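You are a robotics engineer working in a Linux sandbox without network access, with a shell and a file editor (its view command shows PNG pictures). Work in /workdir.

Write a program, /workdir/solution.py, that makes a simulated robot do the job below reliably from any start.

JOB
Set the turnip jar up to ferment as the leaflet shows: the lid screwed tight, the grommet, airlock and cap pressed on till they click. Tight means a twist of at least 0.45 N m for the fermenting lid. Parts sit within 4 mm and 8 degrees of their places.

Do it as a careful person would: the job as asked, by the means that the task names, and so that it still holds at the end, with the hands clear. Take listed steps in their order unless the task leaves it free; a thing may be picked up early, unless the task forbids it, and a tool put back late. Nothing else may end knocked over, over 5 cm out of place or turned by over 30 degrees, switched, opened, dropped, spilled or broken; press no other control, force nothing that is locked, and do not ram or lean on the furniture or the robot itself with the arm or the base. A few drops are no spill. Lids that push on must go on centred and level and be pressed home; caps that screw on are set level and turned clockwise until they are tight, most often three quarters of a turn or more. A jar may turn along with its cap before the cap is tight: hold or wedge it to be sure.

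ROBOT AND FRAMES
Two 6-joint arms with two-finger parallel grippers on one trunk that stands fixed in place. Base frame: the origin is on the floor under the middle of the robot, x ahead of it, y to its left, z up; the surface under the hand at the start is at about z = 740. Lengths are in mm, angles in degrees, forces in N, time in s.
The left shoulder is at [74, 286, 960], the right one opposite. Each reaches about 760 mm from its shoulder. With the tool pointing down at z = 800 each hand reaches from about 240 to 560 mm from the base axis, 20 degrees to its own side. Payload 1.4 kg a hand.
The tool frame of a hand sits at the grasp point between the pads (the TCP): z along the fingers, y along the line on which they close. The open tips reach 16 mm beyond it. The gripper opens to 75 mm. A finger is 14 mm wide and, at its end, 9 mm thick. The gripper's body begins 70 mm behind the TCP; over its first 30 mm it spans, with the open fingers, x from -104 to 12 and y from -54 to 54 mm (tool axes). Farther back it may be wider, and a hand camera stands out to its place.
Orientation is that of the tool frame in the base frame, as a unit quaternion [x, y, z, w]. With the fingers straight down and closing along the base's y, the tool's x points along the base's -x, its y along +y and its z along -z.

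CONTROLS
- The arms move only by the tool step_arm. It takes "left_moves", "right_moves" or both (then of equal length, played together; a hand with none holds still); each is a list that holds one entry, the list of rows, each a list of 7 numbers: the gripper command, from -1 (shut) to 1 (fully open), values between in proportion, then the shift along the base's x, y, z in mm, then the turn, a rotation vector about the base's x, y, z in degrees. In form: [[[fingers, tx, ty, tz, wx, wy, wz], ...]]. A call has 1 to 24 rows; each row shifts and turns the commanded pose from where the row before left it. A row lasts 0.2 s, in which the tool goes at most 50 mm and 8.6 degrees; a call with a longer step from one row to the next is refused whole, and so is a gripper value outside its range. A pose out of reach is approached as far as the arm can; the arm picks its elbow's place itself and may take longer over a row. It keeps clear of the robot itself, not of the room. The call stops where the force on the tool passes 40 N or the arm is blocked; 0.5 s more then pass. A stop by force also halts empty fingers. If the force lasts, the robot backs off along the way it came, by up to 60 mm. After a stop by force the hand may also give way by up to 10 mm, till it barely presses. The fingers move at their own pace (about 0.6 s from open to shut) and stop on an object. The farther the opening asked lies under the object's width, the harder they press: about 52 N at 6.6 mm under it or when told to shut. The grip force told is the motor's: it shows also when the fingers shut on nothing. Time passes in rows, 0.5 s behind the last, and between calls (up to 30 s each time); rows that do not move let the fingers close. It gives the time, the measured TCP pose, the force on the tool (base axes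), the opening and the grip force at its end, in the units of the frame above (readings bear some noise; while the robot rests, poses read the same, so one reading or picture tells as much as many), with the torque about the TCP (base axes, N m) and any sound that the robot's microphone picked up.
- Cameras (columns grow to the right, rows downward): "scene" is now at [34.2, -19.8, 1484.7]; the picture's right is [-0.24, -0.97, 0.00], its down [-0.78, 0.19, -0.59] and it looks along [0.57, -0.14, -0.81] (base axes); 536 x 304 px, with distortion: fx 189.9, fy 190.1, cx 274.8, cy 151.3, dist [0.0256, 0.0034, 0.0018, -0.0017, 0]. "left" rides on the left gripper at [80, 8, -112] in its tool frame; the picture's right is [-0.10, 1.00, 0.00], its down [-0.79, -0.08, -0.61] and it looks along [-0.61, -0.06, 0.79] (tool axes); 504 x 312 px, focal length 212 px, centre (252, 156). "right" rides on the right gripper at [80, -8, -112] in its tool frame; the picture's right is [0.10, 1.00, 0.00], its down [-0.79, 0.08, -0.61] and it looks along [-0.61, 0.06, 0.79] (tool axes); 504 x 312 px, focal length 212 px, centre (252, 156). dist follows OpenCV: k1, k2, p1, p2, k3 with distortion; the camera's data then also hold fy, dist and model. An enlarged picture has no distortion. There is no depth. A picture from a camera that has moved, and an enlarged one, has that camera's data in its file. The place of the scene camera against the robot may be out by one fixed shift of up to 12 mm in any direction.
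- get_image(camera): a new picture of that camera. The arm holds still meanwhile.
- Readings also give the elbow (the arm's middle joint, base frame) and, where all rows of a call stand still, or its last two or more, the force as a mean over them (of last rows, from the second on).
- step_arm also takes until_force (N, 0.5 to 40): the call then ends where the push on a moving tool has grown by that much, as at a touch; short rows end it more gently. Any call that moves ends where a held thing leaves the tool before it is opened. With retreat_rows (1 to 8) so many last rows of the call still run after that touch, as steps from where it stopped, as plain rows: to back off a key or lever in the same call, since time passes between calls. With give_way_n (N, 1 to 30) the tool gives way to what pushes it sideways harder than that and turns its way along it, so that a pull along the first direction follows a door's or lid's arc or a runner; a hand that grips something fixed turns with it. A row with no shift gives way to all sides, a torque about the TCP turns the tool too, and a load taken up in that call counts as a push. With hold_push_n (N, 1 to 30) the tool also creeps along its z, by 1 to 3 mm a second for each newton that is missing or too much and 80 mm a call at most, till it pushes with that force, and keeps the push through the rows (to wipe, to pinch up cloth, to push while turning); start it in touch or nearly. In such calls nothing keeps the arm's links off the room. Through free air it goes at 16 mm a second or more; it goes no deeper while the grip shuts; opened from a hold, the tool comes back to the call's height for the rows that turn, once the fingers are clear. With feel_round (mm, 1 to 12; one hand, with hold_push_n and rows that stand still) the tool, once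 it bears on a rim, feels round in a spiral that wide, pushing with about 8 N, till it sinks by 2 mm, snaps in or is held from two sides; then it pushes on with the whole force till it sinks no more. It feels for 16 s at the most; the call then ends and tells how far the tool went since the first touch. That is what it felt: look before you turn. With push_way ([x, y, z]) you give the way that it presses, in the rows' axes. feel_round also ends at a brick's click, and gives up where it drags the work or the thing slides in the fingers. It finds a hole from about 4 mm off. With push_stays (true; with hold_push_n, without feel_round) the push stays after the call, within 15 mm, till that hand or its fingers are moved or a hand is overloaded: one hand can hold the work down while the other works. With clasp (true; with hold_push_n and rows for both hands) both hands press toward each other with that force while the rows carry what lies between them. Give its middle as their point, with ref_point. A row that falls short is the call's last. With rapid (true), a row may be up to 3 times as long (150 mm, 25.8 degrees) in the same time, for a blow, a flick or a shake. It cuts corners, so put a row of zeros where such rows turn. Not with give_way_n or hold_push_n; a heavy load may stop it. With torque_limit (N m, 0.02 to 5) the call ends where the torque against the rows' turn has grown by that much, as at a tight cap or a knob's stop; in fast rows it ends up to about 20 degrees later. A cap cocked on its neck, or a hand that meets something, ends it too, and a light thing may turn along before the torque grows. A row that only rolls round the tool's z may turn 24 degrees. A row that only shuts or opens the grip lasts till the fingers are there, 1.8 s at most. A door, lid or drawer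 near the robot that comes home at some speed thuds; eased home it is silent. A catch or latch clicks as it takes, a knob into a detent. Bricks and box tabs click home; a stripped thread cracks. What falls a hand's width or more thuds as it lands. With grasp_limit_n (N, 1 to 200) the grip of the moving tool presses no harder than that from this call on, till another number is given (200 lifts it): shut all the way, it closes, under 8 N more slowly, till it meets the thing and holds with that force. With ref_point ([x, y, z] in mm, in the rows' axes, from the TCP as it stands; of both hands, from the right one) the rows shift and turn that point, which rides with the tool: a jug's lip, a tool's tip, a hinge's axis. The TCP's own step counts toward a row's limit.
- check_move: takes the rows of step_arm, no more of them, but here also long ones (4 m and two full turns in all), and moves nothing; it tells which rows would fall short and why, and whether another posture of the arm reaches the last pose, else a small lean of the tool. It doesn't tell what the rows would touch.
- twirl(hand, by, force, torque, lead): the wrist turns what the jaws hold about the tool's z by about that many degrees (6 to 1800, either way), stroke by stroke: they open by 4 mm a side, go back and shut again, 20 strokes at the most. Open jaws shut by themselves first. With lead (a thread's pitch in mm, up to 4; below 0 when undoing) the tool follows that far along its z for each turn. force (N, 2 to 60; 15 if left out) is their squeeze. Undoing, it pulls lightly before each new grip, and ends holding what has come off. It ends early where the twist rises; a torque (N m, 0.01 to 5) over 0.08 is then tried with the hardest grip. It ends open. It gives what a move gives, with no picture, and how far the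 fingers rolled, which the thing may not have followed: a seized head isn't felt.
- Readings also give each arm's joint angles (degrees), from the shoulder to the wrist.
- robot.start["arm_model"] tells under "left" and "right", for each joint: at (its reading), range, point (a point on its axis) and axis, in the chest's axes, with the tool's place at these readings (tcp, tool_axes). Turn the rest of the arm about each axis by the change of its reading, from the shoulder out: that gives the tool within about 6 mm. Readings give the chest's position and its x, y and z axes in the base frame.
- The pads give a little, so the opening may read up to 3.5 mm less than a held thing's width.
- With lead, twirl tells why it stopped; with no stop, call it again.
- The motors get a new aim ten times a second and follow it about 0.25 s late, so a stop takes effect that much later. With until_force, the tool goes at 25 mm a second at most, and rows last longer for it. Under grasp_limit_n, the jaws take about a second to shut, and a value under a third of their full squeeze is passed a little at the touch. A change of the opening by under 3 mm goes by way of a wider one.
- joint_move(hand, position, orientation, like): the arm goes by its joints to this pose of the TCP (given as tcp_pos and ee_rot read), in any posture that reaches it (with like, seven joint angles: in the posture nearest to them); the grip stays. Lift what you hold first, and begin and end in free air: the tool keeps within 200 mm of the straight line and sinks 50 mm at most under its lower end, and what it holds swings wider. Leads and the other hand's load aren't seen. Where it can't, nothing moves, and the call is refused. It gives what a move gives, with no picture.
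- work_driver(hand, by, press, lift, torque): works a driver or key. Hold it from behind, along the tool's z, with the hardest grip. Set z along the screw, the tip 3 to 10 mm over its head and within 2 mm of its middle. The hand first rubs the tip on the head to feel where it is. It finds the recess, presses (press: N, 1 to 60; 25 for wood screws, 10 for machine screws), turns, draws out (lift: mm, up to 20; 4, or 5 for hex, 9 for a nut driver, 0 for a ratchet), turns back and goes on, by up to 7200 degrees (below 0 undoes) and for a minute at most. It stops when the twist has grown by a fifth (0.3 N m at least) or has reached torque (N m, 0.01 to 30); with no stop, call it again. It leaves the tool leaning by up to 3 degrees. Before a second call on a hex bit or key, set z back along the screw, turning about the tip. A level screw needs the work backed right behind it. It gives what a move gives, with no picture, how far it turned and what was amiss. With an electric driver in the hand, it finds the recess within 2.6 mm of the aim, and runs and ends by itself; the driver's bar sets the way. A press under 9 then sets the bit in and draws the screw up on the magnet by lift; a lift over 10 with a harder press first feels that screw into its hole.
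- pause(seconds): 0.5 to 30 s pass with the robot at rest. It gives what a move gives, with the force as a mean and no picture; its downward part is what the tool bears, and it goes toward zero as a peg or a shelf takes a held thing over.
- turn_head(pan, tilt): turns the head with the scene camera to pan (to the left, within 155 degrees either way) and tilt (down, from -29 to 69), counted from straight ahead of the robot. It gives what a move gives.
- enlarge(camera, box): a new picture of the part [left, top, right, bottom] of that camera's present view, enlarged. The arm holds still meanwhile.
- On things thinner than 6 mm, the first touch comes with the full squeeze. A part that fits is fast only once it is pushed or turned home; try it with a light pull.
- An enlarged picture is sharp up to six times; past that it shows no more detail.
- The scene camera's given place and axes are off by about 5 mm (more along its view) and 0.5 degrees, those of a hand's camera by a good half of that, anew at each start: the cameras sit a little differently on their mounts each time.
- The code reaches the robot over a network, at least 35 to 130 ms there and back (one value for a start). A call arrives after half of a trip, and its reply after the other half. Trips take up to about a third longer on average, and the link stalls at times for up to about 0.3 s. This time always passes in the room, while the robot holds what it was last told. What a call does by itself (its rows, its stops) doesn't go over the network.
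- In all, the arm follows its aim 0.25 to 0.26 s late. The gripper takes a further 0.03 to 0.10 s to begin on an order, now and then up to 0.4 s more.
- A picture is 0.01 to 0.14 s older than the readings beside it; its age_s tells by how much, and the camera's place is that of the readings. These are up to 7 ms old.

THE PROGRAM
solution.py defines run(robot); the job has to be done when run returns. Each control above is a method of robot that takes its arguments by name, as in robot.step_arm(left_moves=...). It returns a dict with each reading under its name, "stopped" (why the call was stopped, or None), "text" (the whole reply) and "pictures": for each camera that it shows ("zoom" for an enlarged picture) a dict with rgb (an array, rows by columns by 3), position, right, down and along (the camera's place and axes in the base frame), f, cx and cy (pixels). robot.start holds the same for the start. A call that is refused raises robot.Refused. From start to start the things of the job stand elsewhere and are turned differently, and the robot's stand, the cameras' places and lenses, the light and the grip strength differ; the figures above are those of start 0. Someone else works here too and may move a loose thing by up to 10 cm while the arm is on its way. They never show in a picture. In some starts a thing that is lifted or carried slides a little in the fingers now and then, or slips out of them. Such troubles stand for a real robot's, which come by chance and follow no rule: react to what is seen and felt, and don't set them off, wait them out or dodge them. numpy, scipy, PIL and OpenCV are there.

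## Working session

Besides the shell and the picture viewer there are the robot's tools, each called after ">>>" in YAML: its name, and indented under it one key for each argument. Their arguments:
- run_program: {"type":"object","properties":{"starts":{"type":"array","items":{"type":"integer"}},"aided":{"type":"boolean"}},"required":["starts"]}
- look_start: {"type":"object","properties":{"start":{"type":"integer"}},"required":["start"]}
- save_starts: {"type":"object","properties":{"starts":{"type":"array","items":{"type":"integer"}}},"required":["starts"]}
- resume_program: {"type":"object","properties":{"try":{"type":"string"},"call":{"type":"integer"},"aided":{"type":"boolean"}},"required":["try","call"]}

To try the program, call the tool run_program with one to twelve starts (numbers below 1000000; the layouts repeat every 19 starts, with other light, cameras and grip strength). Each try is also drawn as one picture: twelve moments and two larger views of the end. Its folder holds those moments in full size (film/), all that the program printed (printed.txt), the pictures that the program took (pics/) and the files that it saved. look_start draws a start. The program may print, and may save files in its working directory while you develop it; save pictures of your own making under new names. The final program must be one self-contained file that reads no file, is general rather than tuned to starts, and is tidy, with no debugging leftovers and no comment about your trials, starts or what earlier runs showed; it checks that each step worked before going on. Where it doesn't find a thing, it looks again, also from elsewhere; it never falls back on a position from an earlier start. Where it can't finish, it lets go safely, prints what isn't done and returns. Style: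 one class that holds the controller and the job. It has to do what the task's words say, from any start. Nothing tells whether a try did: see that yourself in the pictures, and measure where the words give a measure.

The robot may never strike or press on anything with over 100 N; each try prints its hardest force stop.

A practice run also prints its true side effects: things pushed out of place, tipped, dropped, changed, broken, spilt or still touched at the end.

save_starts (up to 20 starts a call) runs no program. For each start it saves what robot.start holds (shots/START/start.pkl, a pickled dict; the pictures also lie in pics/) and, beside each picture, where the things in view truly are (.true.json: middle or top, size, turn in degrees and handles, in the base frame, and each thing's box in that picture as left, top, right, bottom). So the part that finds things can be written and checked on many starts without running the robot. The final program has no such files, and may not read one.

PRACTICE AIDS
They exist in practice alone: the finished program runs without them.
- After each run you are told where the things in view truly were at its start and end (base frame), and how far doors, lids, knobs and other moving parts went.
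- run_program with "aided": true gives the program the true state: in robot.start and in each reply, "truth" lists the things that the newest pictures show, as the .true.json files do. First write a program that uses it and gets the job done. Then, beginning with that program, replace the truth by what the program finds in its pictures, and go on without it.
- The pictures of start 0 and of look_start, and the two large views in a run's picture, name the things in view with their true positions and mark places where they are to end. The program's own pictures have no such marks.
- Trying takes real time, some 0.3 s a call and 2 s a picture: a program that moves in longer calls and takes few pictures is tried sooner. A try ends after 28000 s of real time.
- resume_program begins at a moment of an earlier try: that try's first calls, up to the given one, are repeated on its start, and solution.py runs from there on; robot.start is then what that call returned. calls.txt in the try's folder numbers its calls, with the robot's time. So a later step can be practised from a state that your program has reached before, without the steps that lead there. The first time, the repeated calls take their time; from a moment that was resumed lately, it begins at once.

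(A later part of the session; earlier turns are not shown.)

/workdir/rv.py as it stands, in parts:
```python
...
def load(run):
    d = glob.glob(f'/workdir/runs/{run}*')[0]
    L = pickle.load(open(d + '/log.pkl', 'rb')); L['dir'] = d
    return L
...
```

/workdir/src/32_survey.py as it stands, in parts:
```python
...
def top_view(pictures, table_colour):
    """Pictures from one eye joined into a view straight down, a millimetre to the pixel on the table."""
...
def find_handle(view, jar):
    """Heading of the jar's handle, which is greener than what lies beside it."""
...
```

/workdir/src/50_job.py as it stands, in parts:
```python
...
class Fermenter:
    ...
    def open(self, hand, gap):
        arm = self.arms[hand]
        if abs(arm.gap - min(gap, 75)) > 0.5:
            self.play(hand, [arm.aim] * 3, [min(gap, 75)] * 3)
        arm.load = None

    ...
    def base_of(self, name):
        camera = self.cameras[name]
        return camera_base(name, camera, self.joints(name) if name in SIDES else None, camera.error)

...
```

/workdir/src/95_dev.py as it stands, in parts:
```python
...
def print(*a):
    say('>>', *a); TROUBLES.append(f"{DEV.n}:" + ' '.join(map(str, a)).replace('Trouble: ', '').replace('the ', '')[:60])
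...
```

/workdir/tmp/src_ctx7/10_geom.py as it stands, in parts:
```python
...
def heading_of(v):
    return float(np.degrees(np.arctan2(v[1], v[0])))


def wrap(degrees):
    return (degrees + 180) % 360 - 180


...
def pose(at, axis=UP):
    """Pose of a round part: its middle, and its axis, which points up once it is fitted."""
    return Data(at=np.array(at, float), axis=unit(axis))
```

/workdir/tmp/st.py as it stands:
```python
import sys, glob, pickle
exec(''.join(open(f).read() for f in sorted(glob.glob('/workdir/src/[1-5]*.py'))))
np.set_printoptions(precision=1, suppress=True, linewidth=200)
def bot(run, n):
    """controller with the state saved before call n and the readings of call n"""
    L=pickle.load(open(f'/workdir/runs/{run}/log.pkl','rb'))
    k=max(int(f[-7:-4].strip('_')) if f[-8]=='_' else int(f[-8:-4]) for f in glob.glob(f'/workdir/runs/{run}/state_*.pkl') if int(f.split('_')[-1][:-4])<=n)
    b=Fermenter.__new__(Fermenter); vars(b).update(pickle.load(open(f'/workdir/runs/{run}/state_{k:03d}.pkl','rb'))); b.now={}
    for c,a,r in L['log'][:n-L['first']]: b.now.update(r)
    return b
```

```bash
cd /workdir; ls runs/043_start32/pics | sed -n '1,3p;200,203p'; cat > tmp/hs.py <<'E'
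exec(open('tmp/st.py').read())
import re
from PIL import Image
for run in sys.argv[1:]:
    run=run.split('/')[-1]
    P=pickle.load(open(f'runs/{run}/log.pkl','rb')); L=P['log']; out=[]; last=None
    for m in re.finditer(r'\[(\d+)\] survey .*jar \[([^\]]*)\] (\S+)',open(f'runs/{run}/dev.txt').read()):
        n=int(m[1])
        if n<45: continue
        try: B=bot(run,n+1)
        except Exception: continue
        if not B.jar: continue
        base=B.base_of('scene'); pics=[]
        for k in range(n-7,n+1):
            p=dict(L[k-1][2]['pictures']['zoom']); p['rgb']=np.array(Image.open(glob.glob(f'runs/{run}/pics/{k:03d}_*.png')[0]).convert('RGB'))
            p['position']=base.at+np.array(p['position'])-B.cameras['scene'].home
            pics.append(dict(p,**{key:base.axes@np.array(p[key]) for key in ('right','down','along')}))
        top=top_view(pics,B.cameras['scene'].colour)
        jar=pose(np.array([float(x) for x in m[2].split()]))
        t=[x for x in L[n-1][2].get('truth') or [] if x['name']=='turnip jar']
        if not t: continue
        true=wrap(t[0]['yaw']+180)
        if last==(round(true/10),len(B.fitted)>4): continue
        last=(round(true/10),len(B.fitted)>4)
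        h,s=find_handle(top,jar)
        out.append('%s%.0f:e%.0f s%.3f'%('L' if len(B.fitted)>4 else '',wrap(true-heading_of(jar.at-top.eye)),wrap(h-true),s))
    print(run,' | '.join(out))
E
python tmp/hs.py runs/043_* runs/042_* runs/036_* 2>&1 | cut -c1-200
```

```text
000_left.json
000_left.png
000_right.json
271_zoom.png
274_zoom.json
274_zoom.png
275_zoom.json
Traceback (most recent call last):
  File "/workdir/tmp/hs.py", line 15, in <module>
    p=dict(L[k-1][2]['pictures']['zoom']); p['rgb']=np.array(Image.open(glob.glob(f'runs/{run}/pics/{k:03d}_*.png')[0]).convert('RGB'))
                                                                        ~~~~~~~~~~~~~~~~~~~~~~~~~~~~~~~~~~~~~~~~~~~^^^
IndexError: list index out of range
```

```bash
cd /workdir && ls && wc -l src/*.py && cat src/52_job.py
```

```text
build.sh
calib_prof.py
dat.py
devlib.py
ev.py
kin.py
mont.py
pics
pt.py
runs
rv.py
shots
solution.py
src
start0
sv.py
tmp
tr.py
vdev.py
vt.py
    72 src/10_geom.py
   122 src/20_shapes.py
   282 src/30_vision.py
   227 src/32_survey.py
   264 src/40_arm.py
   696 src/50_job.py
   608 src/52_job.py
   108 src/95_dev.py
    31 src/base_dev.py
    44 src/kin_dev.py
  2454 total
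    # ------------------------------------------------------------ fetching a part

    def locate(self, name):
        """The loose part of this kind that is easiest to take."""
        if all(thing.name != name for thing in self.things):
            self.seek([name])
        found = [thing for thing in self.things if thing.name == name]
        if not found:
            raise RuntimeError(f'the {name} is not to be seen')
        if len(found) > 1:
            return min(found, key=lambda thing: self.grips(name, thing, thing).cost.min() - 100 * on_jar(thing))
        return found[0]

    def fetch(self, name):
        """Pick up a part of this kind. Returns the hand that holds it."""
        thing, near = self.locate(name), None
        for looks in range(6):
            if not thing.sure:
                hand = self.vantage(thing.at, lambda sight: 15 * abs(abs(sight @ thing.axis) - 0.8))
                thing, near = self.inspect(hand, thing), None
                continue
            plan = self.plan(thing, near)
            hand, rise = plan.hand, rise_over(name, thing, plan.hold)
            at = tool_at(thing, plan.hold, plan.axes)
            if hand == near and norm(self.tool(hand).at - at) < rise + 75 + 2 * abs(plan.hold.aside) + 20 * looks:
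                self.pick(thing, plan)
                return hand
            self.park(OTHER[hand])
            self.open(hand, 75)
            ways = np.array([(rise + up) * UP - back * plan.axes[:, 2] for back, up in ((45, 5), (25, 20), (0, 8))])
            postures = inverse(hand, at + ways, plan.axes, self.cameras[hand].error)
            postures = postures[np.isfinite(strain(postures))]
            self.travel(hand, postures[np.argmax(np.minimum(self.room(hand, postures), 12))])
            thing, near = self.inspect(hand, thing), hand
        raise RuntimeError(f'no settled view of the {name}')

    def pick(self, thing, plan):
        name, hand, hold, axes = thing.name, plan.hand, plan.hold, plan.axes
        rise, before = rise_over(name, thing, hold), thing.axis
        self.tried.append(Data(hand=hand, at=thing.at, axes=axes))
        self.open(hand, hold.width + 18)
        self.travel(hand, self.solve(hand, tool_at(thing, hold, axes) + (rise + 6) * UP, axes))
        self.ease(hand, tool_at(thing, hold, axes) + rise * UP, axes, 1.6)
        if self.inspect(hand, thing, anew=False) is not thing:
            raise RuntimeError(f'the {name} has moved')
        axes = turn(swing(before, thing.axis)) @ axes
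        self.grasp(hand, thing, hold, axes)
        self.forget(thing)
        self.tried.pop()
        self.shift(hand, (45 + on_jar(thing) * PARTS[name].meet / 2) * UP, 0.4)
        self.check_load(hand)

    def grasp(self, hand, thing, hold, axes, fixed=False):
        """Lower the fingers around a thing and shut them, which centres it. A fixed one is not to be lifted."""
        at = tool_at(thing, hold, axes)
        if not fixed:
            self.ease(hand, at + 5 * UP, axes, within=2.5)
        for _ in range(3):
            self.ease(hand, at, axes, 2.0, free=False)
            if self.height_over(hand, at) < 2.5 or self.now[hand + '_force'][2] > 3:
                break
            self.arms[hand].aim = self.joints(hand)
        if self.height_over(hand, at) > (4 if fixed else 6):
            raise RuntimeError(f'the fingers do not get down to the {thing.name}')
        here = self.tool(hand)
        self.shut(hand, hold.width)
        x, _, z = (thing.at - here.at) @ here.axes
        self.arms[hand].load = Data(name=thing.name, at=np.array([x, -hold.aside, z]), axis=thing.axis @ here.axes,
                                    hold=hold, fixed=fixed, tries=0)

    def take_hold(self, hand, part, hold, heading, tilt):
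        """Grip a part that is in its place on the jar. Returns the tool's axes."""
        at, axes = grip_on(pose(part.at), hold, heading, tilt)
        rise = rise_over(part.name, part, hold) - 4
        self.open(hand, hold.width + 20)
        self.travel(hand, self.solve(hand, at + (rise + 14) * UP, axes))
        self.ease(hand, at + rise * UP, axes, 2.0)
        self.check_seat(hand, part, 3.0)
        self.grasp(hand, Data(name=part.name, at=part.at, axis=UP), hold, axes, fixed=True)
        return axes

    def easiest_grip(self, part):
        """The hand, heading and tilt with which a part in its place is best gripped."""
        grips = self.grips(part.name, pose(part.at), part, fitting=True)
        h, k = np.unravel_index(grips.cost[:, 0].argmin(), grips.cost[:, 0].shape)
        self.park(OTHER[list(SIDES)[h]])
        return list(SIDES)[h], grips.heading[h, 0, k], TILTS[k]

    def holding(self, hand, goal, axes):
        """Place and axes, near these, of the tool that brings the part in its fingers to a pose."""
        load = self.arms[hand].load
        axes = turn(swing(axes @ load.axis, goal.axis)) @ axes
        return goal.at - axes @ load.at, axes

    def put_down(self, hand, goal, axes):
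        load = self.arms[hand].load
        at, axes = self.holding(hand, goal, axes)
        self.travel(hand, self.solve(hand, at + 30 * UP, axes))
        self.check_load(hand)
        at, axes = self.holding(hand, goal, axes)
        self.ease(hand, at + 8 * UP, axes)
        self.ease(hand, at - 1.5 * UP, axes, 2.0, free=False)
        thing = self.new_thing(load.name, self.load_pose(hand))
        thing.sure = True
        self.open(hand, load.hold.width + 16)
        self.things.append(thing)
        self.shift(hand, (rise_over(load.name, thing, load.hold) + 20) * UP, 0.3)

    # ------------------------------------------------------------ fitting a part

    def seat(self, name):
        """The pose that a part has in its place."""
        if name == 'weight':
            follower = self.fitted[0]
            return pose(follower.at + (14 * len(self.fitted) - 27) * follower.axis, follower.axis)
        under = self.under(name)
        return stacked([under.name, name], under)[1][1]

    def under(self, name):
        """What a part is lined up with."""
        place = {'weight': 0, 'grommet': 4, 'cup': 4, 'bell': 6, 'cap': 6}.get(name)
        return self.jar if place is None else self.fitted[place]

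    def mark(self):
        """The plainest thing that is fixed to the jar."""
        return self.fitted[min(len(self.fitted) - 1, 4)] if len(self.fitted) > 3 else self.jar

    def sight_jar(self, hand):
        """Find the jar anew with the camera of a hand."""
        mark = self.mark()
        others = self.others(mark)
        for reach in (25.0, 120.0):
            view = self.look(hand, around(mark.name, mark, reach))
            if mark is self.jar:
                seen = find_jar(view, mark, reach, others=others)
            else:
                seen = fit(mark.name, search(mark.name, mark, view, reach)[0], view, others, 7.0, 2.0, (20, 20, 3))
            if seen.score > 0.58 and seen.seen > 0.25:
                self.move_jar(seen.at - mark.at)
                return
        raise RuntimeError('the jar is not where it was seen')

    def beside(self, hand, at, axes):
        """A posture near this pose from which the camera sees the top of the jar past the part in the fingers."""
        top = ring_points('gasket', stacked(['jar', 'gasket'], self.jar)[1][1])
        lens, back, options = self.cameras[hand].lens, unit((axes[:, 0] - axes[:, 2]) * [1, 1, 0]), []
        for side, far, pitch in itertools.product((-85, 85, -50, 50), (35, 80, 130), (0, 15, 30, 50)):
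            place, tipped = at + far * back + side * axes[:, 1], turn(pitch * np.cross(back, UP)) @ axes
            pixels = project(lens, (top - place) @ tipped)
            unseen = ((pixels < 10) | (pixels > lens.size - 10)).any(1).mean()
            posture = inverse(hand, place, tipped, self.cameras[hand].error)
            options.append((strain(posture) + 3 * (abs(side) < 60) + far / 50 + pitch / 10 + 15 * unseen, posture))
        cost, posture = min(options, key=lambda option: option[0])
        if not np.isfinite(cost):
            raise RuntimeError(f'the {hand} arm does not reach the jar')
        return posture

    def refit(self, view, thing, others=(), height=1.0):
        """Bring the place of the jar, or of a part on it, up to date. Tells whether the picture agrees with it."""
        lean, first = 2.0 if thing.name in ('follower', 'cup', 'cap') else 0.7, thing.name
        seen, others = thing, [*self.others(thing), *others]
        if thing is self.jar:
            first, height = ['jar', 'turnips'], 2.5
        for names, slack in ((first, 6.0), (thing.name, 2.0)):
            seen = fit(names, seen, view, others, slack, lean, (4.0, 4.0, height))
        if seen.seen < 0.15 or seen.score < 0.45:
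            return seen.seen < 0.15
        if lean > 1:
            thing.at, thing.axis = seen.at, seen.axis
        else:
            self.move_jar((seen.at - thing.at) * min(3 * seen.seen, 1))
        return True

    def check_seat(self, hand, under, height=1.0):
        """Look closely at the jar, or at a part on it."""
        if not self.refit(self.look(hand, around(under.name, under, 8.0)), under, height=height):
            raise RuntimeError(f'the {under.name} is not where it was seen')

    def bring_over(self, hand, axes, meet):
        """Hold the part just over its seat, lined up by the camera. Returns the tool's pose with the part home."""
        name = self.arms[hand].load.name
        at, axes = self.holding(hand, self.seat(name), axes)
        self.travel(hand, self.beside(hand, at + (meet + 32) * UP, axes))
        self.sight_jar(hand)
        at, axes = self.holding(hand, self.seat(name), axes)
        self.travel(hand, self.solve(hand, at + (meet + 20) * UP, axes))
        for _ in range(3):
            self.ease(hand, at + (meet + 9) * UP, axes, 2.0)
            self.check_load(hand)
            self.check_seat(hand, self.under(name))
            at, axes = self.holding(hand, self.seat(name), axes)
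            if norm((self.tool(hand).at - at)[:2]) < 4 and self.height_over(hand, at) > meet + 1:
                return at, axes
        raise RuntimeError(f'the {name} does not line up')

    def pushing(self, hand, postures, forces):
        """What to tell the arm to push down with these forces in these postures, as far as it will be told ahead."""
        error, load, path = self.cameras[hand].error, self.arms[hand].load, []
        for posture, force in zip(postures, forces):
            ahead = lean_on(hand, posture, error, load.at if load else PAD, -force * UP)
            places = forward(hand, np.array([posture, posture + ahead]))
            share = max(norm(places.at[1] - places.at[0]) / 100, degrees_apart(*places.axes) / 19, 1)
            path.append(posture + ahead / share)

    def lean(self, hand, at, axes, before, force, radius=0.0, rows=4):
        """Change the tool's downward push at this pose, and feel round in a spiral."""
        rising = int(abs(force - before) / 3) + 1
        forces = np.append(np.linspace(before, force, rising + 1)[1:], np.full(rows, force))
        shares = np.append(np.zeros(rising), np.arange(1, rows + 1) / rows)
        spiral = [radius * min(2 * share, 1, 8 * (1 - share)) * level(900 * share) for share in shares]
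        path = self.pushing(hand, self.solve(hand, at + np.array(spiral), axes), forces)
        self.play(hand, self.tremble(hand, path, 2, 1.1), bearing=True)

    def height_over(self, hand, at):
        return float(self.tool(hand).at[2] - at[2])

    def hook_in(self, hand, at, axes):
        """Dip the far side of the gasket's lip into the neck, push it against the glass, and let the rest down."""
        arm, error = self.arms[hand], self.cameras[hand].error
        far = unit(axes @ arm.load.at * [1, 1, 0])
        lip = at + axes @ arm.load.at + 38 * far - 5 * UP
        dips, outs, ups, pushes, presses = np.array([(1, -6, 10, 0, 0), (1, -6, -1, 0, 1), (1, 1, -1, 1.5, 2),
                                                     (0, 1, 0, 1.5, 2), (0, 0, 0, 0, 1.5)]).T
        for degrees in (12, 9, 6):
            tipped = np.array([turn(degrees * dip * np.cross(UP, far)) for dip in dips])
            places = lip + tipped @ (at - lip) + np.outer(outs, far) + np.outer(ups, UP)
            if np.isfinite(strain(inverse(hand, places, tipped @ axes, error))).all():
                break
        for posture, push, press in zip(self.solve(hand, places, tipped @ axes), pushes, presses):
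            aim = posture + lean_on(hand, posture, error, arm.load.at, push * far - press * UP)
            self.play(hand, self.tremble(hand, np.linspace(arm.aim, aim, 11)[1:], 5, 1.2))

    def enter(self, hand, at, axes, meet):
        """Feel the part into the mouth of its seat. Tells whether it has sunk in."""
        name = self.arms[hand].load.name
        self.ease(hand, at + (meet + 4) * UP, axes, 2.0, within=1.5)
        if name == 'gasket':
            self.hook_in(hand, at, axes)
            if self.height_over(hand, at) > meet - 4:
                self.hook_in(hand, at, axes)
        else:
            self.play(hand, self.tremble(hand, self.line(hand, at + max(meet - 9, 0) * UP, axes, 1.5), 3))
        for radius in (2.5, 4.5):
            height = self.height_over(hand, at)
            if height < meet - 4.5:
                break
            self.lean(hand, at + (height - 1) * UP, axes, PARTS[name].feel / 2, PARTS[name].feel, radius, 18)
        return self.height_over(hand, at) < meet - 4.5

    def press_home(self, hand, name, axes, high):
        """Press on a part, which stands so high over its seat, ever harder and then ever lighter, till it clicks.

        The finger tips do it: were the part held, its click would jerk the joint under it open.
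        """
        part, snaps = PARTS[name], self.snaps
        at = self.seat(name).at + (SHAPES[name].height / 2 + TIP) * UP - axes @ PAD
        self.ease(hand, at + (high + 7) * UP, axes, 2.5)
        self.open(hand, part.tips)
        posture = self.solve(hand, at, axes)
        for more in (0, 1, 2, 4):
            self.ease(hand, at + (high + 4) * UP, axes, 2.0, within=1.5)
            paths = [self.tremble(hand, self.line(hand, at + UP, axes, 1.5), 3, 1.1)]
            paths += [self.pushing(hand, [posture] * 2, [force] * 2) for force in np.arange(part.press + more) + 1]
            paths += [self.tremble(hand, self.pushing(hand, [posture] * 6, [force] * 6), 3)
                      for force in (2.5, 1.5, 0.7, 0.0, -0.5)]
            for path in paths:
                if self.snaps == snaps:
< truncated lines 302-357 >
        self.placed.looks += 1
        return seen, seat

    def confirm(self, hand):
        """Count the part that was put on as fitted if it has clicked or, if it has no click, is seen in its place."""
        placed, (seen, seat) = self.placed, self.sight_placed(hand)
        name, part, off = placed.name, PARTS[placed.name], seen.at - seat.at
        if not (part.tips and self.snaps > placed.snaps):
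            if seen.score < 0.55 or seen.seen < 0.2:
                self.placed = placed if placed.looks < 3 else None
                raise RuntimeError(f'the {name} is not to be seen in its place')
            if part.tips or not -9 < off[2] < part.play[0] or norm(off[:2]) > 14 or angle(seen.axis, UP) > part.play[1]:
                self.placed = None
                self.things.append(self.new_thing(name, seen))
                raise RuntimeError(f'the {name} has not gone home')
        self.fitted.append(Data(name=name, at=seen.at if name == 'follower' else seat.at, axis=UP))
        self.tried, self.placed = [], None

    def centre_follower(self):
        """The follower slides about in the jar: take it by its stem and bring it to the middle."""
        follower = self.fitted[0]
        for _ in range(3):
            hand = self.vantage(follower.at + 20 * UP, lambda sight: 10 * (1 + sight[:, 2]), (190.0, 230.0))
            self.sight_jar(hand)
            view = self.look(hand, around('follower', follower, 16.0))
            if not (self.refit(view, self.jar) and self.refit(view, follower)):
                raise RuntimeError('the follower is not to be seen in the jar')
            if norm((follower.at - self.jar.at)[:2]) < 2.2:
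                break
            hand, heading, tilt = self.easiest_grip(follower)
            axes = self.take_hold(hand, follower, Data(level=21.0, aside=0.0, roll=0.0, width=12.0), heading, tilt)
            follower.at[:2] = self.jar.at[:2]
            self.ease(hand, *self.holding(hand, pose(follower.at), axes), 1.0, within=0.8)
            self.open(hand, 30)
            self.shift(hand, 45 * UP, 0.3)
        self.centred = True

    # ------------------------------------------------------------ screwing the lid on

    def stroke_range(self, hand):
        """The cost of a hand's turning the lid, its tilt, and the heading from which and how far it can turn it."""
        lid = self.fitted[4]
        costs = self.grips('lid', pose(lid.at), lid, fitting=True).all[list(SIDES).index(hand), 0]
        usable = np.isfinite(costs) & (costs < costs.min() + 1.5) & (TILTS[:, None] > 10)
        k = np.argmax(usable.sum(1) - np.minimum(costs.min(1), 99))
        first = last = costs[k].argmin()
        while usable[k, (first + 1) % len(HEADINGS)] and first - last < 10:
            first += 1
        while usable[k, last - 1] and first - last < 11:
            last -= 1
        return Data(cost=costs[k].min() + 60 / (first - last) if first > last else np.inf, tilt=TILTS[k],
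                    first=10.0 * first - 180, span=10.0 * (first - last))

    def short_strokes(self, hand, holder):
        """The cost of turning the lid by 30 degrees, by tilt and first heading, with the other arm in this place."""
        lid, error = self.fitted[4], self.cameras[hand].error
        tilts, headings = np.meshgrid(TILTS, HEADINGS, indexing='ij')
        at, axes = grip_on(pose(lid.at), holds('lid')[0], headings, tilts)
        postures, lifted = (inverse(hand, at + up * UP, axes, error) for up in (0, 32))
        costs = (strain(postures) + strain(lifted)) / 2 + ((tilts - 30) / 25) ** 2
        costs[abs(tilts - 25) > 30] = np.inf
        reached, around_it = np.isfinite(costs), self.obstacles(hand, lid) + arm_blocks(holder)
        if reached.any():
            room = clearances(forward(hand, postures[reached], error), hand_balls(72)[16:], around_it)
            costs[reached] += lack_of(room.min(1))
        return np.max([np.roll(costs, k, axis=1) for k in range(4)], axis=0)

    def last_stroke(self, hand):
        """The best short stroke that the robot will make while its other hand holds the jar."""
        costs = self.short_strokes(hand, self.tool(OTHER[hand]))
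        heights, turned = np.array([32, 20, 10] + [0] * 7), np.array([0] * 7 + [10, 20, 30])
        while costs.min() < 8:
            k, j = np.unravel_index(costs.argmin(), costs.shape)
            at, axes = grip_on(pose(self.fitted[4].at), holds('lid')[0], HEADINGS[j] - turned, TILTS[k])
            postures = self.solve(hand, at + np.outer(heights, UP), axes)
            if not self.barred(hand, self.pushing(hand, postures, [0] * 4 + [4, 8] + [12] * 4)):
                return Data(cost=costs[k, j], tilt=TILTS[k], first=HEADINGS[j], span=30.0)
            costs[k - 1:k + 2, np.arange(j - 1, j + 2) % len(HEADINGS)] = np.inf
        raise RuntimeError('one hand is in the way of the other')

    def stroke(self, hand, way, degrees, force, step, enough):
        """Grip the lid's knob and turn it clockwise, pushing down, till the twist is enough.

        Returns how far it has turned, and the twist after each step.
        """
        if not np.isfinite(way.cost):
            raise RuntimeError(f'the {hand} hand cannot turn the lid')
        lid = self.fitted[4]
        self.take_hold(hand, lid, holds('lid')[0], way.first, way.tilt)
        here = self.tool(hand)
        swung = lambda by: (lid.at + about(2, -by) @ (here.at - lid.at), about(2, -by) @ here.axes)
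        self.lean(hand, *swung(0), 0.0, force, rows=1)
        turned, twists = 0.0, [0.0]
        while turned < degrees and twists[-1] < enough(twists):
            angles = np.linspace(turned, min(turned + step(twists[-1]), degrees), int(step(twists[-1]) / 5) + 2)[1:]
            postures = [self.solve(hand, *swung(by)) for by in angles]
            self.play(hand, self.pushing(hand, postures, [force] * len(angles)), bearing=True)
            turned = angles[-1]
            twists.append(self.now[hand + '_moment'][2])
        turned = -turn_of(self.tool(hand).axes @ here.axes.T)[2]
        lid.at[2] = max(lid.at[2] - PITCH * turned / 360, self.seat('lid').at[2])
        self.lean(hand, *swung(turned), force, 0.0, rows=1)
        self.open(hand, 72)
        self.shift(hand, 35 * UP, 0.5)
        return turned, twists[1:]

    def run_down(self):
        """Turn the lid down its thread till it is snug. The push on the lid keeps the jar from turning so far."""
        ways = {hand: self.stroke_range(hand) for hand in SIDES}
        hand = min(SIDES, key=lambda hand: ways[hand].cost + self.arms[hand].parked)
        self.park(OTHER[hand])
        running = []
        snug = lambda twists: SNUG + (np.median(running + twists[1:-1]) if len(running + twists) > 2 else SNUG)
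        while self.to_run_down > 0:
            degrees = min(ways[hand].span, self.to_run_down + 10)
            turned, twists = self.stroke(hand, ways[hand], degrees, 20.0, lambda twist: 25.0, snug)
            self.to_run_down = 0 if twists[-1] >= snug([0.0] + twists) else self.to_run_down - max(turned, 10)
            running += twists
        self.sight_jar(hand)

    def handle_grip(self, heading, aslant, tilt):
        axes = tool(heading + 180 + aslant, tilt)
        return self.jar.at + 86 * level(heading) - axes @ (PAD - [0, 0, 6]), axes

    def handle_grips(self, hand, by):
        """The ways for a hand to hold the jar's handle, once that has been turned clockwise by so much."""
        slants, tilts = (each.ravel() for each in np.meshgrid(np.arange(-40, 41, 10.0), np.arange(40, 71, 10.0)))
        error, (at, axes) = self.cameras[hand].error, self.handle_grip(self.handle - by, slants, tilts)
        postures, backed = (inverse(hand, at - back * axes[..., 2], axes, error) for back in (0, 45))
        inward = wrap(SIDES[hand] * (self.handle - by + slants) - 90)
        costs = (strain(postures) + strain(backed)) / 2 + (slants / 30) ** 2 + (by > 0) * (2 + by / 60)
        costs += np.maximum(60 - tilts, 0) * (0.04 + np.maximum(inward - 15, 0) / 150)
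        for tried in self.tried:
            costs += 3 * ramp(degrees_apart(axes, tried.axes), 25, 5) * (tried.hand == hand)
        for k in np.flatnonzero(np.isfinite(costs) & (abs(inward - 20) <= 50)):
            room = clearances(forward(hand, np.array([postures[k], backed[k]]), error), hand_balls(44),
                              self.obstacles(hand, 'handle')).min()
            if room > 6:
                yield Data(cost=costs[k] + 3 * ramp(room, 18, 4) ** 2, hand=hand, by=by, aslant=slants[k],
                           tilt=tilts[k], place=forward(hand, postures[k], error))

    def plan_hold(self):
        """Which hand is to hold the jar's handle, how, and how far the jar must be turned for it first."""
        options, best = [], Data(cost=np.inf)
        loose = np.vstack([[0, 0, 0], *(ring_points(thing.name, thing) for thing in self.things)])
        for by in range(0, 360, 10):
            if by and distance_to([handle_block(self.jar, self.handle - by - 15)], loose).min() < 5:
                break
            options += [option for hand in SIDES for option in self.handle_grips(hand, by)]
        for option in sorted(options, key=lambda option: option.cost):
            if option.cost < best.cost:
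                option.cost += self.short_strokes(OTHER[option.hand], option.place).min()
                best = min(best, option, key=lambda option: option.cost)
        if not np.isfinite(best.cost):
            raise RuntimeError('no hand can hold the jar')
        return best

    def hold_handle(self, hold):
        hand = hold.hand
        self.open(hand, 44)
        at, axes = self.handle_grip(self.handle, hold.aslant, hold.tilt)
        self.tried.append(Data(hand=hand, at=at, axes=axes))
        self.travel(hand, self.solve(hand, at - 45 * axes[:, 2], axes))
        self.arms[hand].way_out = -axes[:, 2]
        self.ease(hand, at, axes, free=False)
        self.shut(hand, 12.0)

    def tighten(self):
        """Twist the lid tight while the other hand holds the jar by its handle."""
        hold = self.plan_hold()
        hand = OTHER[hold.hand]
        if hold.by:
            way = self.stroke_range(hand)
            self.handle -= self.stroke(hand, way, min(hold.by + 5, way.span), 3.0, lambda twist: 50.0,
                                       lambda twists: TIGHT)[0]
            return self.sight_jar(hand)
        self.hold_handle(hold)
        way = self.last_stroke(hand)
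        for _ in range(4):
            twists = self.stroke(hand, way, way.span, 10.0, lambda twist: 5.0 if twist < 0.5 else 3.5,
                                 lambda twists: TIGHT)[1]
            self.tight = twists[-1] >= TIGHT
            if self.tight:
                break
        self.open(hold.hand, 44)
        self.withdraw(hold.hand)

    # ------------------------------------------------------------ the job

    def prepare(self):
        """Map the table and get to know both arms."""
        self.call('turn_head', pan=0, tilt=60)
        for hand in SIDES:
            self.park(hand)
        self.snap('scene')
        self.survey()
        for hand in SIDES:
            if hand not in self.calibrated:
                self.calibrate(hand)
                self.park(hand)
        self.survey()
        self.seek(PARTS)

    def step(self, after_trouble):
        """Do the next thing that is to be done."""
        done = len(self.fitted)
        if len(self.calibrated) < 2:
            return self.prepare()
        if after_trouble or (done == 5 and self.to_run_down <= 0 and not self.tight):
            self.survey()
        if done == 3 and not self.centred:
            return self.centre_follower()
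        if done == 5 and not self.tight:
            return self.run_down() if self.to_run_down > 0 else self.tighten()
        holder = next((hand for hand in SIDES if self.arms[hand].load), None)
        if self.placed and not holder and ORDER[done] in self.missing():
            steep = 0.85 - 0.15 * self.placed.looks
            hand = self.vantage(self.seat(ORDER[done]).at, lambda sight: 10 * abs(sight[:, 2] + steep), (200.0, 250.0))
            self.sight_jar(hand)
            return self.confirm(hand)
        self.placed = None
        if not after_trouble:
            self.glance()
        hand = holder or self.fetch(ORDER[done])
        plan = self.plan_onward(hand)
        if plan.stopover:
            return self.put_down(hand, plan.stopover, plan.axes_there)
        return self.insert(hand, plan.axes_there)

    def draw_back(self):
        """After a trouble: stop pushing, let go of all but a part that is being carried, and lift the hands."""
        for hand, arm in self.arms.items():
            if not arm.parked:
                self.relax(hand)
                if not arm.load or arm.load.fixed or self.gap(hand) < arm.load.hold.width - 6:
                    wider = 30 if arm.way_out[2] < 1 else 3.5 if 52 < self.gap(hand) < 56 else 14
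                    self.open(hand, max(arm.gap, self.gap(hand) + wider))
        for hand, arm in self.arms.items():
            if not arm.parked:
                self.withdraw(hand)

    def give_up(self):
        """Put down what is held, and take the hands away."""
        self.draw_back()
        for hand, arm in self.arms.items():
            if arm.load:
                name, axes = arm.load.name, self.tool(hand).axes
                spot = min(self.free_spots(name, None), key=lambda spot: norm(spot - self.tool(hand).at))
                axes = tool(heading_of(spot - [60, 300 * SIDES[hand], 0]), 20)
                goal = pose(spot, axes @ arm.load.axis)
                goal.at[2] += spot[2] - ring_points(name, goal)[:, 2].min()
                self.put_down(hand, goal, axes)
            self.park(hand)

    def attempt(self, action, *arguments):
        """Tells whether an action went through."""
        try:
            action(*arguments)
        except (RuntimeError, ValueError, IndexError, cv2.error, self.robot.Refused) as trouble:
            print('Trouble:', trouble)
            return False
        return True

    def undone(self):
        sprung = self.clicks < sum(PARTS[part.name].tips > 0 for part in self.fitted)
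        return (ORDER[len(self.fitted):] + ['tightening the lid'] * (not self.tight)
                + ['a joint of the airlock, which has sprung open'] * sprung)

    def work(self):
        troubles, went_well = 0, True
        for _ in range(80):
            done = len(self.fitted)
            if done == len(ORDER) or troubles == 8:
                break
            went_well = self.attempt(self.step, not went_well)
            troubles = 0 if len(self.fitted) > done else troubles + (not went_well)
            if not went_well:
                self.attempt(self.draw_back)
        self.attempt(self.give_up)
        print('Not done: ' + ', '.join(self.undone()) if self.undone() else 'The jar is set up.')


def run(robot):
    Fermenter(robot).work()
```

```bash
cd /workdir && cat src/40_arm.py
```

```text
# ---------------------------------------------------------------- the arms

SIDES = {'left': 1, 'right': -1}
OTHER = {'left': 'right', 'right': 'left'}
JOINT_LOW = np.array([-148.0, -88.0, 2.0, -88.0, 2.0, -118.0])
JOINT_HIGH = np.array([173.0, 118.0, 175.0, 88.0, 178.0, 118.0])
STIFFNESS = np.array([74.0, 74.0, 74.0, 9.4, 9.4, 9.4])
FRICTION = np.array([0.4, 1.5, 1.15, 1.05, 0.75, 0.8])
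SHAKE = np.array([1, 1, -1, 1, 1, 1])
FINGERS_DOWN = np.diag([-1.0, 1.0, -1.0])
PAD = np.array([1.0, 0.0, 9.0])
TIP = 9.0

# A camera's error: six joint offsets (degrees), a shift of its base (mm) and a twist of its mount (degrees).
NO_ERROR = np.zeros(12)
HAND_ERROR = np.array([0.7, 0.7, 0.9, 3.0, 2.0, 2.0, 5.0, 5.0, 5.0, 0.35, 0.35, 0.35])
SCENE_ERROR = np.array([1.0, 1.0, 1.0, 1.0, 1.0, 1.0, 9.0, 9.0, 9.0, 0.6, 0.6, 0.6])


def about(k, degrees):
    """Rotation matrices about the k-th coordinate axis."""
    a, i, j = np.radians(degrees), (k + 1) % 3, (k + 2) % 3
    matrix = np.zeros(np.shape(a) + (3, 3))
    matrix[..., k, k] = 1
    matrix[..., i, i] = matrix[..., j, j] = np.cos(a)
    matrix[..., j, i], matrix[..., i, j] = np.sin(a), -np.sin(a)
    return matrix


def tool(heading, tilt):
    """Axes of a tool that leans outward from straight down, with its camera underneath."""
    return about(2, heading) @ about(1, -np.asarray(tilt)) @ FINGERS_DOWN


def forward(hand, joints, error=NO_ERROR):
    """Where the elbow, the wrist, the wrist's motor and the tool are at these joint readings."""
    side, q = SIDES[hand], np.moveaxis(np.asarray(joints) + error[:6], -1, 0)
    yaw = about(2, -side * q[0])
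    elbow = error[6:9] + [60, 300 * side, 960] + yaw @ [20, 0, 0] + yaw @ about(1, q[1]) @ [0, 0, 264]
    wrist = elbow + yaw @ about(1, q[1] + q[2] - 90) @ [245, 0, 60]
    pitch = yaw @ about(1, q[1] + q[2] + q[3] - 180)
    axes = pitch @ about(0, side * (q[4] - 90)) @ about(2, side * q[5]) @ FINGERS_DOWN
    return Data(elbow=elbow, wrist=wrist, motor=wrist + pitch @ [60, 0, -74],
                at=wrist + pitch @ [0, 0, -74] + axes @ [44, 0, 166.3], axes=axes @ turn(error[9:]))


def inverse(hand, at, axes, error=NO_ERROR):
    """Joint readings that put the tool there; not a number where it is too far."""
    side, axes = SIDES[hand], axes @ turn(-error[9:])
    x, y, z = np.moveaxis(at - axes @ [44, 0, 166.3] - error[6:9] - [60, 300 * side, 960], -1, 0)
    yaw = np.degrees(np.arctan2(y, x))
    rest = about(2, -yaw) @ axes @ FINGERS_DOWN
    pitch = np.degrees(np.arctan2(rest[..., 0, 2], rest[..., 2, 2]))
    roll = -np.degrees(np.arcsin(np.clip(rest[..., 1, 2], -1, 1)))
    rest = about(0, -roll) @ about(1, -pitch) @ rest
    spin = np.degrees(np.arctan2(rest[..., 1, 0], rest[..., 0, 0]))
    out, up = np.hypot(x, y) - 20 + 74 * np.sin(np.radians(pitch)), z + 74 * np.cos(np.radians(pitch))
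    upper, fore, span = 264.0, np.hypot(245, 60), np.hypot(out, up)
    with np.errstate(invalid='ignore'):
        shoulder = 90 - np.degrees(np.arctan2(up, out) + np.arccos((upper**2 + span**2 - fore**2) / (2 * upper * span)))
        elbow = 180 + np.degrees(np.arctan2(60, 245) - np.arccos((upper**2 + fore**2 - span**2) / (2 * upper * fore)))
    joints = [-side * yaw, shoulder, elbow, wrap(pitch - shoulder - elbow + 180), 90 + side * roll, side * spin]
    return np.stack(joints, -1) - error[:6]


def strain(joints):
    """How awkward a posture is: near a joint's end, twisted or stretched. Infinite where it can't be held."""
    room = np.minimum(joints - JOINT_LOW, JOINT_HIGH - joints).min(-1)
    cost = 2 * ramp(room, 18, 4) ** 2 + 3 * ramp(joints[..., 2], 60, 24) ** 2
    cost = cost + 0.5 * ((joints[..., 4] - 90) / 45) ** 2 + 0.4 * (joints[..., 5] / 70) ** 2
    return np.where((room > 4) & (joints[..., 2] > 24), cost, np.inf)


def lean_on(hand, joints, error, point, force, torque=(0, 0, 0)):
    """By how much the soft joints must be told to go on, so that a point of the tool pushes and twists so."""
    here, moved = forward(hand, joints, error), forward(hand, joints + 0.01 * np.eye(6), error)
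    shifts = moved.at + moved.axes @ point - here.at - here.axes @ point
    work = shifts / 1000 @ force + np.radians(turn_of(moved.axes @ here.axes.T)) @ torque
    return np.degrees(work / np.radians(0.01) / STIFFNESS)


def hand_balls(gap):
    """Balls (x, y, z, radius) that cover a hand, in its tool frame: four for the tips, then the fingers, then the rest."""
    finger = [(3, 4.5, 11.5, 4.5), (-3, 4.5, 11.5, 4.5), (2, 4, -3, 6), (-14, 3, -4, 5), (0, 7, -22, 8), (-24, 6, -23, 7),
              (-5, 13, -45, 13), (-36, 11, -47, 12), (-5, 14, -64, 15), (-45, 13, -66, 14), (-85, 12, -70, 13)]
    balls = [(x, side * (gap / 2 + y), z, radius) for x, y, z, radius in finger for side in (-1, 1)]
    balls += [(x, y, -84, 19) for x in (-86, -46, -6) for y in (-38, 0, 38)]
    balls += [(-44, 0, z, 40) for z in (-122, -166, -205, -240)]
    return np.array(balls + [(82, 0, -114, 22), (50, 0, -128, 10), (20, 0, -140, 10)], float)


def block(at, half, axes=np.eye(3)):
    """An obstacle: a box with three half sizes, or a cylinder with its radius and half height."""
    return Data(at=np.array(at, float), half=np.array(half, float), axes=axes)


def blocks_of(name, at):
    """Cylinders that cover a part."""
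    section, cuts = SHAPES[name].section, {'follower': [-20.0], 'lid': [2.0], 'jar': [54.0]}.get(name, [])
    heights = [section[:, 1].min(), *cuts, section[:, 1].max()]
    return [block(at.at + at.axis * (low + high) / 2, (section[section[:, 1] >= low, 0].max(), (high - low) / 2),
                  frame(at.axis)) for low, high in zip(heights, heights[1:])]


def arm_blocks(place):
    """Boxes that cover a hand with some room to spare, and cylinders that cover its motor and its forearm."""
    boxes = (((-20, 0, -28), (38, 45, 45)), ((-45, 0, -85), (69, 68, 28)), ((-44, 0, -170), (52, 52, 80)),
             ((55, 0, -122), (58, 30, 32)))
    forearm = block((place.wrist + place.elbow) / 2, (48, 135), frame(place.elbow - place.wrist))
    return ([block(place.at + place.axes @ middle, half, place.axes) for middle, half in boxes]
            + [block(place.motor, (48, 48), place.axes), forearm])


def handle_block(jar, heading):
    return block(jar.at + 72 * level(heading) - 8 * UP, (25, 10, 39), about(2, heading))


def distance_to(blocks, points):
    least = np.full(points.shape[:-1], 500.0, np.float32)
    flat = points.reshape(-1, 3)
    low, high = flat.min(0), flat.max(0)
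    for each in blocks:
        if norm(each.at - np.clip(each.at, low, high)) < norm(each.half) + 90:
            local = abs(np.float32(points - each.at) @ np.float32(each.axes))
            sizes = [local[..., 0], local[..., 1]] if len(each.half) == 3 else [np.hypot(local[..., 0], local[..., 1])]
            beyond = [size - half for size, half in zip([*sizes, local[..., 2]], np.float32(each.half))]
            outside = np.sqrt(sum(np.maximum(part, 0) ** 2 for part in beyond))
            least = np.minimum(least, outside + np.minimum(np.maximum.reduce(beyond), 0))
    return least


def clearances(place, balls, blocks):
    """For each posture, the room around each ball of the hand and, last, around the wrist and the forearm."""
    points = place.at[:, None] + balls[:, :3] @ np.swapaxes(place.axes, 1, 2)
    forearm = [place.wrist + share * (place.elbow - place.wrist) for share in (0.2, 0.45, 0.7)]
    room = distance_to(blocks, np.concatenate([points, np.stack([place.motor, *forearm], 1)], 1))
    return room - np.append(balls[:, 3], [42, 38, 38, 38])


def lack_of(room):
    """The cost of having only so much room. The balls are a little larger than the hand."""
    return np.where(room > -5, 3 * ramp(room, 18, 2) ** 2 + 12 * ramp(room, 2, -5), np.inf)


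def adjust(cameras, sightings):
    """Find the cameras' errors, and the things' places, that agree best with all that was seen."""
    things = list({id(seen.thing): seen.thing for seen in sightings}.values())
    index = {id(thing): 12 * len(cameras) + 3 * k for k, thing in enumerate(things)}
    for _ in range(5):
        normal = np.zeros((12 * len(cameras) + 3 * len(things),) * 2)
        moment = np.zeros(len(normal))

        def add(columns, rows, miss, soft=np.inf):
            weight = 1 / (1 + miss @ miss / soft ** 2)
            normal[np.ix_(columns, columns)] += weight * rows.T @ rows
            moment[columns] -= weight * rows.T @ miss

        for k, (name, camera) in enumerate(cameras.items()):
            own, mine = np.arange(12) + 12 * k, [seen for seen in sightings if seen.camera == name]
            errors = camera.error + np.vstack([np.zeros(12), 0.01 * np.eye(12)])
            sizes = np.array([expected_error(name, camera, error) for error in errors])
            add(own, (sizes[1:] - sizes[0]).T / 0.01, sizes[0])
            if not mine:
                continue
            places = [camera_base(name, camera, np.array([seen.joints for seen in mine]), error) for error in errors]
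            at = np.array([p.at + (p.axes @ np.array([s.at for s in mine])[..., None])[..., 0] for p in places])
            axis = np.array([(p.axes @ np.array([s.axis for s in mine])[..., None])[..., :2, 0] for p in places])
            for i, seen in enumerate(mine):
                rows = seen.weights @ np.hstack([(at[1:, i] - at[0, i]).T / 0.01, -np.eye(3)])
                add(np.append(own, index[id(seen.thing)] + np.arange(3)), rows,
                    seen.weights @ (at[0, i] - seen.thing.at), 4.0)
                add(own, seen.upright * (axis[1:, i] - axis[0, i]).T / 0.01, seen.upright * axis[0, i], 3.0)
        for thing in things:
            add([index[id(thing)] + 2], np.eye(1) / thing.doubt, (thing.at[2:] - thing.height) / thing.doubt, 4.0)
        step = np.linalg.solve(normal + 1e-4 * np.eye(len(normal)), moment)
        for k, camera in enumerate(cameras.values()):
            camera.error = camera.error + step[12 * k:12 * k + 12]
        for thing in things:
            thing.at = thing.at + step[index[id(thing)]:index[id(thing)] + 3]


def camera_base(name, camera, joints, error):
    """The frame that a camera rides on: the tool of a hand, or the head."""
    if name in SIDES:
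        return forward(name, joints, error)
    return Data(at=camera.home + error[6:9], axes=turn(error[9:]))


def expected_error(name, camera, error):
    """An error in units of its usual size. A hand is about where it reads in its posture at the start."""
    if name not in SIDES:
        return error / SCENE_ERROR
    off = forward(name, camera.home, error).at - forward(name, camera.home).at
    return np.concatenate([error[:6], off, error[9:]]) / HAND_ERROR


# ---------------------------------------------------------------- how the parts are handled

ORDER = ['follower', 'weight', 'weight', 'gasket', 'lid', 'grommet', 'cup', 'bell', 'cap']


def handling(width, levels, meet, lean, feel=3.0, stop=0.0, press=0.0, aside=0.0, tilt=55.0, play=(), tips=0.0,
             ends=False):
    """How a part is gripped and put on.

    The pads close on a width, aside from the axis, at one of these levels over the part's foot (the
    first is the best for fitting it), with the tool tilted no more than so. A short part that lies
    may also be taken by its ends. The part meets the jar so far above its seat, and feels for the way in
    with a force. It is let go at stop above the seat, or pressed down with a force: one that clicks
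    by the finger tips, set so far apart. It may then seem too high and askew by its play.
    Let go with no more than this lean, it lands upright.
    """
    return Data(width=width, levels=levels, meet=meet, lean=lean, feel=feel, stop=stop, press=press, aside=aside,
                tilt=tilt, play=play, tips=tips, ends=ends)


SNUG, TIGHT = 0.2, 0.85
THREAD, PITCH = 620.0, 3.0
PARTS = {
    'follower': handling(12.0, (37.0, 28.0), meet=52.0, lean=45.0, press=1.0, play=(8.0, 12.0)),
    'weight': handling(54.0, (8.5,), meet=45.0, lean=45.0, stop=36.0, play=(9.0, 13.0)),
    'gasket': handling(10.0, (9.0,), meet=7.5, lean=65.0, press=4.0, aside=40.0, play=(3.2, 3.2)),
    'lid': handling(52.0, (29.5,), meet=16.0, lean=45.0, stop=6.4, press=4.0, play=(3.5, 5.0)),
    'grommet': handling(26.0, (22.0, 14.0), meet=10.5, lean=12.0, press=16.0, tips=8.0, ends=True),
    'cup': handling(36.0, (40.0,), meet=19.0, lean=0.0, feel=2.0, press=11.0, tilt=70.0, tips=27.0),
    'bell': handling(21.0, (30.0, 17.0), meet=39.0, lean=15.0, stop=16.0, tilt=95.0, play=(5.0, 8.0), ends=True),
    'cap': handling(42.0, (8.5,), meet=9.0, lean=45.0, feel=1.3, press=5.0, tips=16.0, ends=True),
}
TILTS = np.arange(-180.0, 180.0, 5.0)
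HEADINGS = np.arange(-180.0, 180.0, 10.0)


def holds(name):
    """The ways to hold a part: the pads' level over its middle, their offset from its axis, and the tool's roll."""
    part, height = PARTS[name], SHAPES[name].height
    found = [Data(level=level - height / 2, aside=side * part.aside, roll=0.0, width=part.width)
             for level in part.levels for side in ((-1, 1) if part.aside else (0,))]
    return found + [Data(level=0.0, aside=0.0, roll=90.0, width=height)] * part.ends


def tool_at(at, hold, axes):
    """Place of the tool that holds a part so, with these axes."""
    return at.at + hold.level * at.axis + hold.aside * axes[..., 1] - axes @ PAD


def grip_on(at, hold, heading, tilt):
    """Place and axes of the tool that holds a part so; heading and tilt count from the part's axis."""
    axes = frame(at.axis) @ tool(heading, tilt) @ about(2, hold.roll)
    return tool_at(at, hold, axes), axes


def degrees_apart(axes, other):
    return np.degrees(np.arccos(np.clip(((axes * other).sum((-1, -2)) - 1) / 2, -1, 1)))


def on_jar(at):
    return at.at[2] > TABLE + 90


def rise_over(name, at, hold):
    """How far the hand must rise from a grip for the finger tips to clear the part."""
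    return ring_points(name, at)[:, 2].max() - (at.at + hold.level * at.axis)[2] + TIP + 7
```

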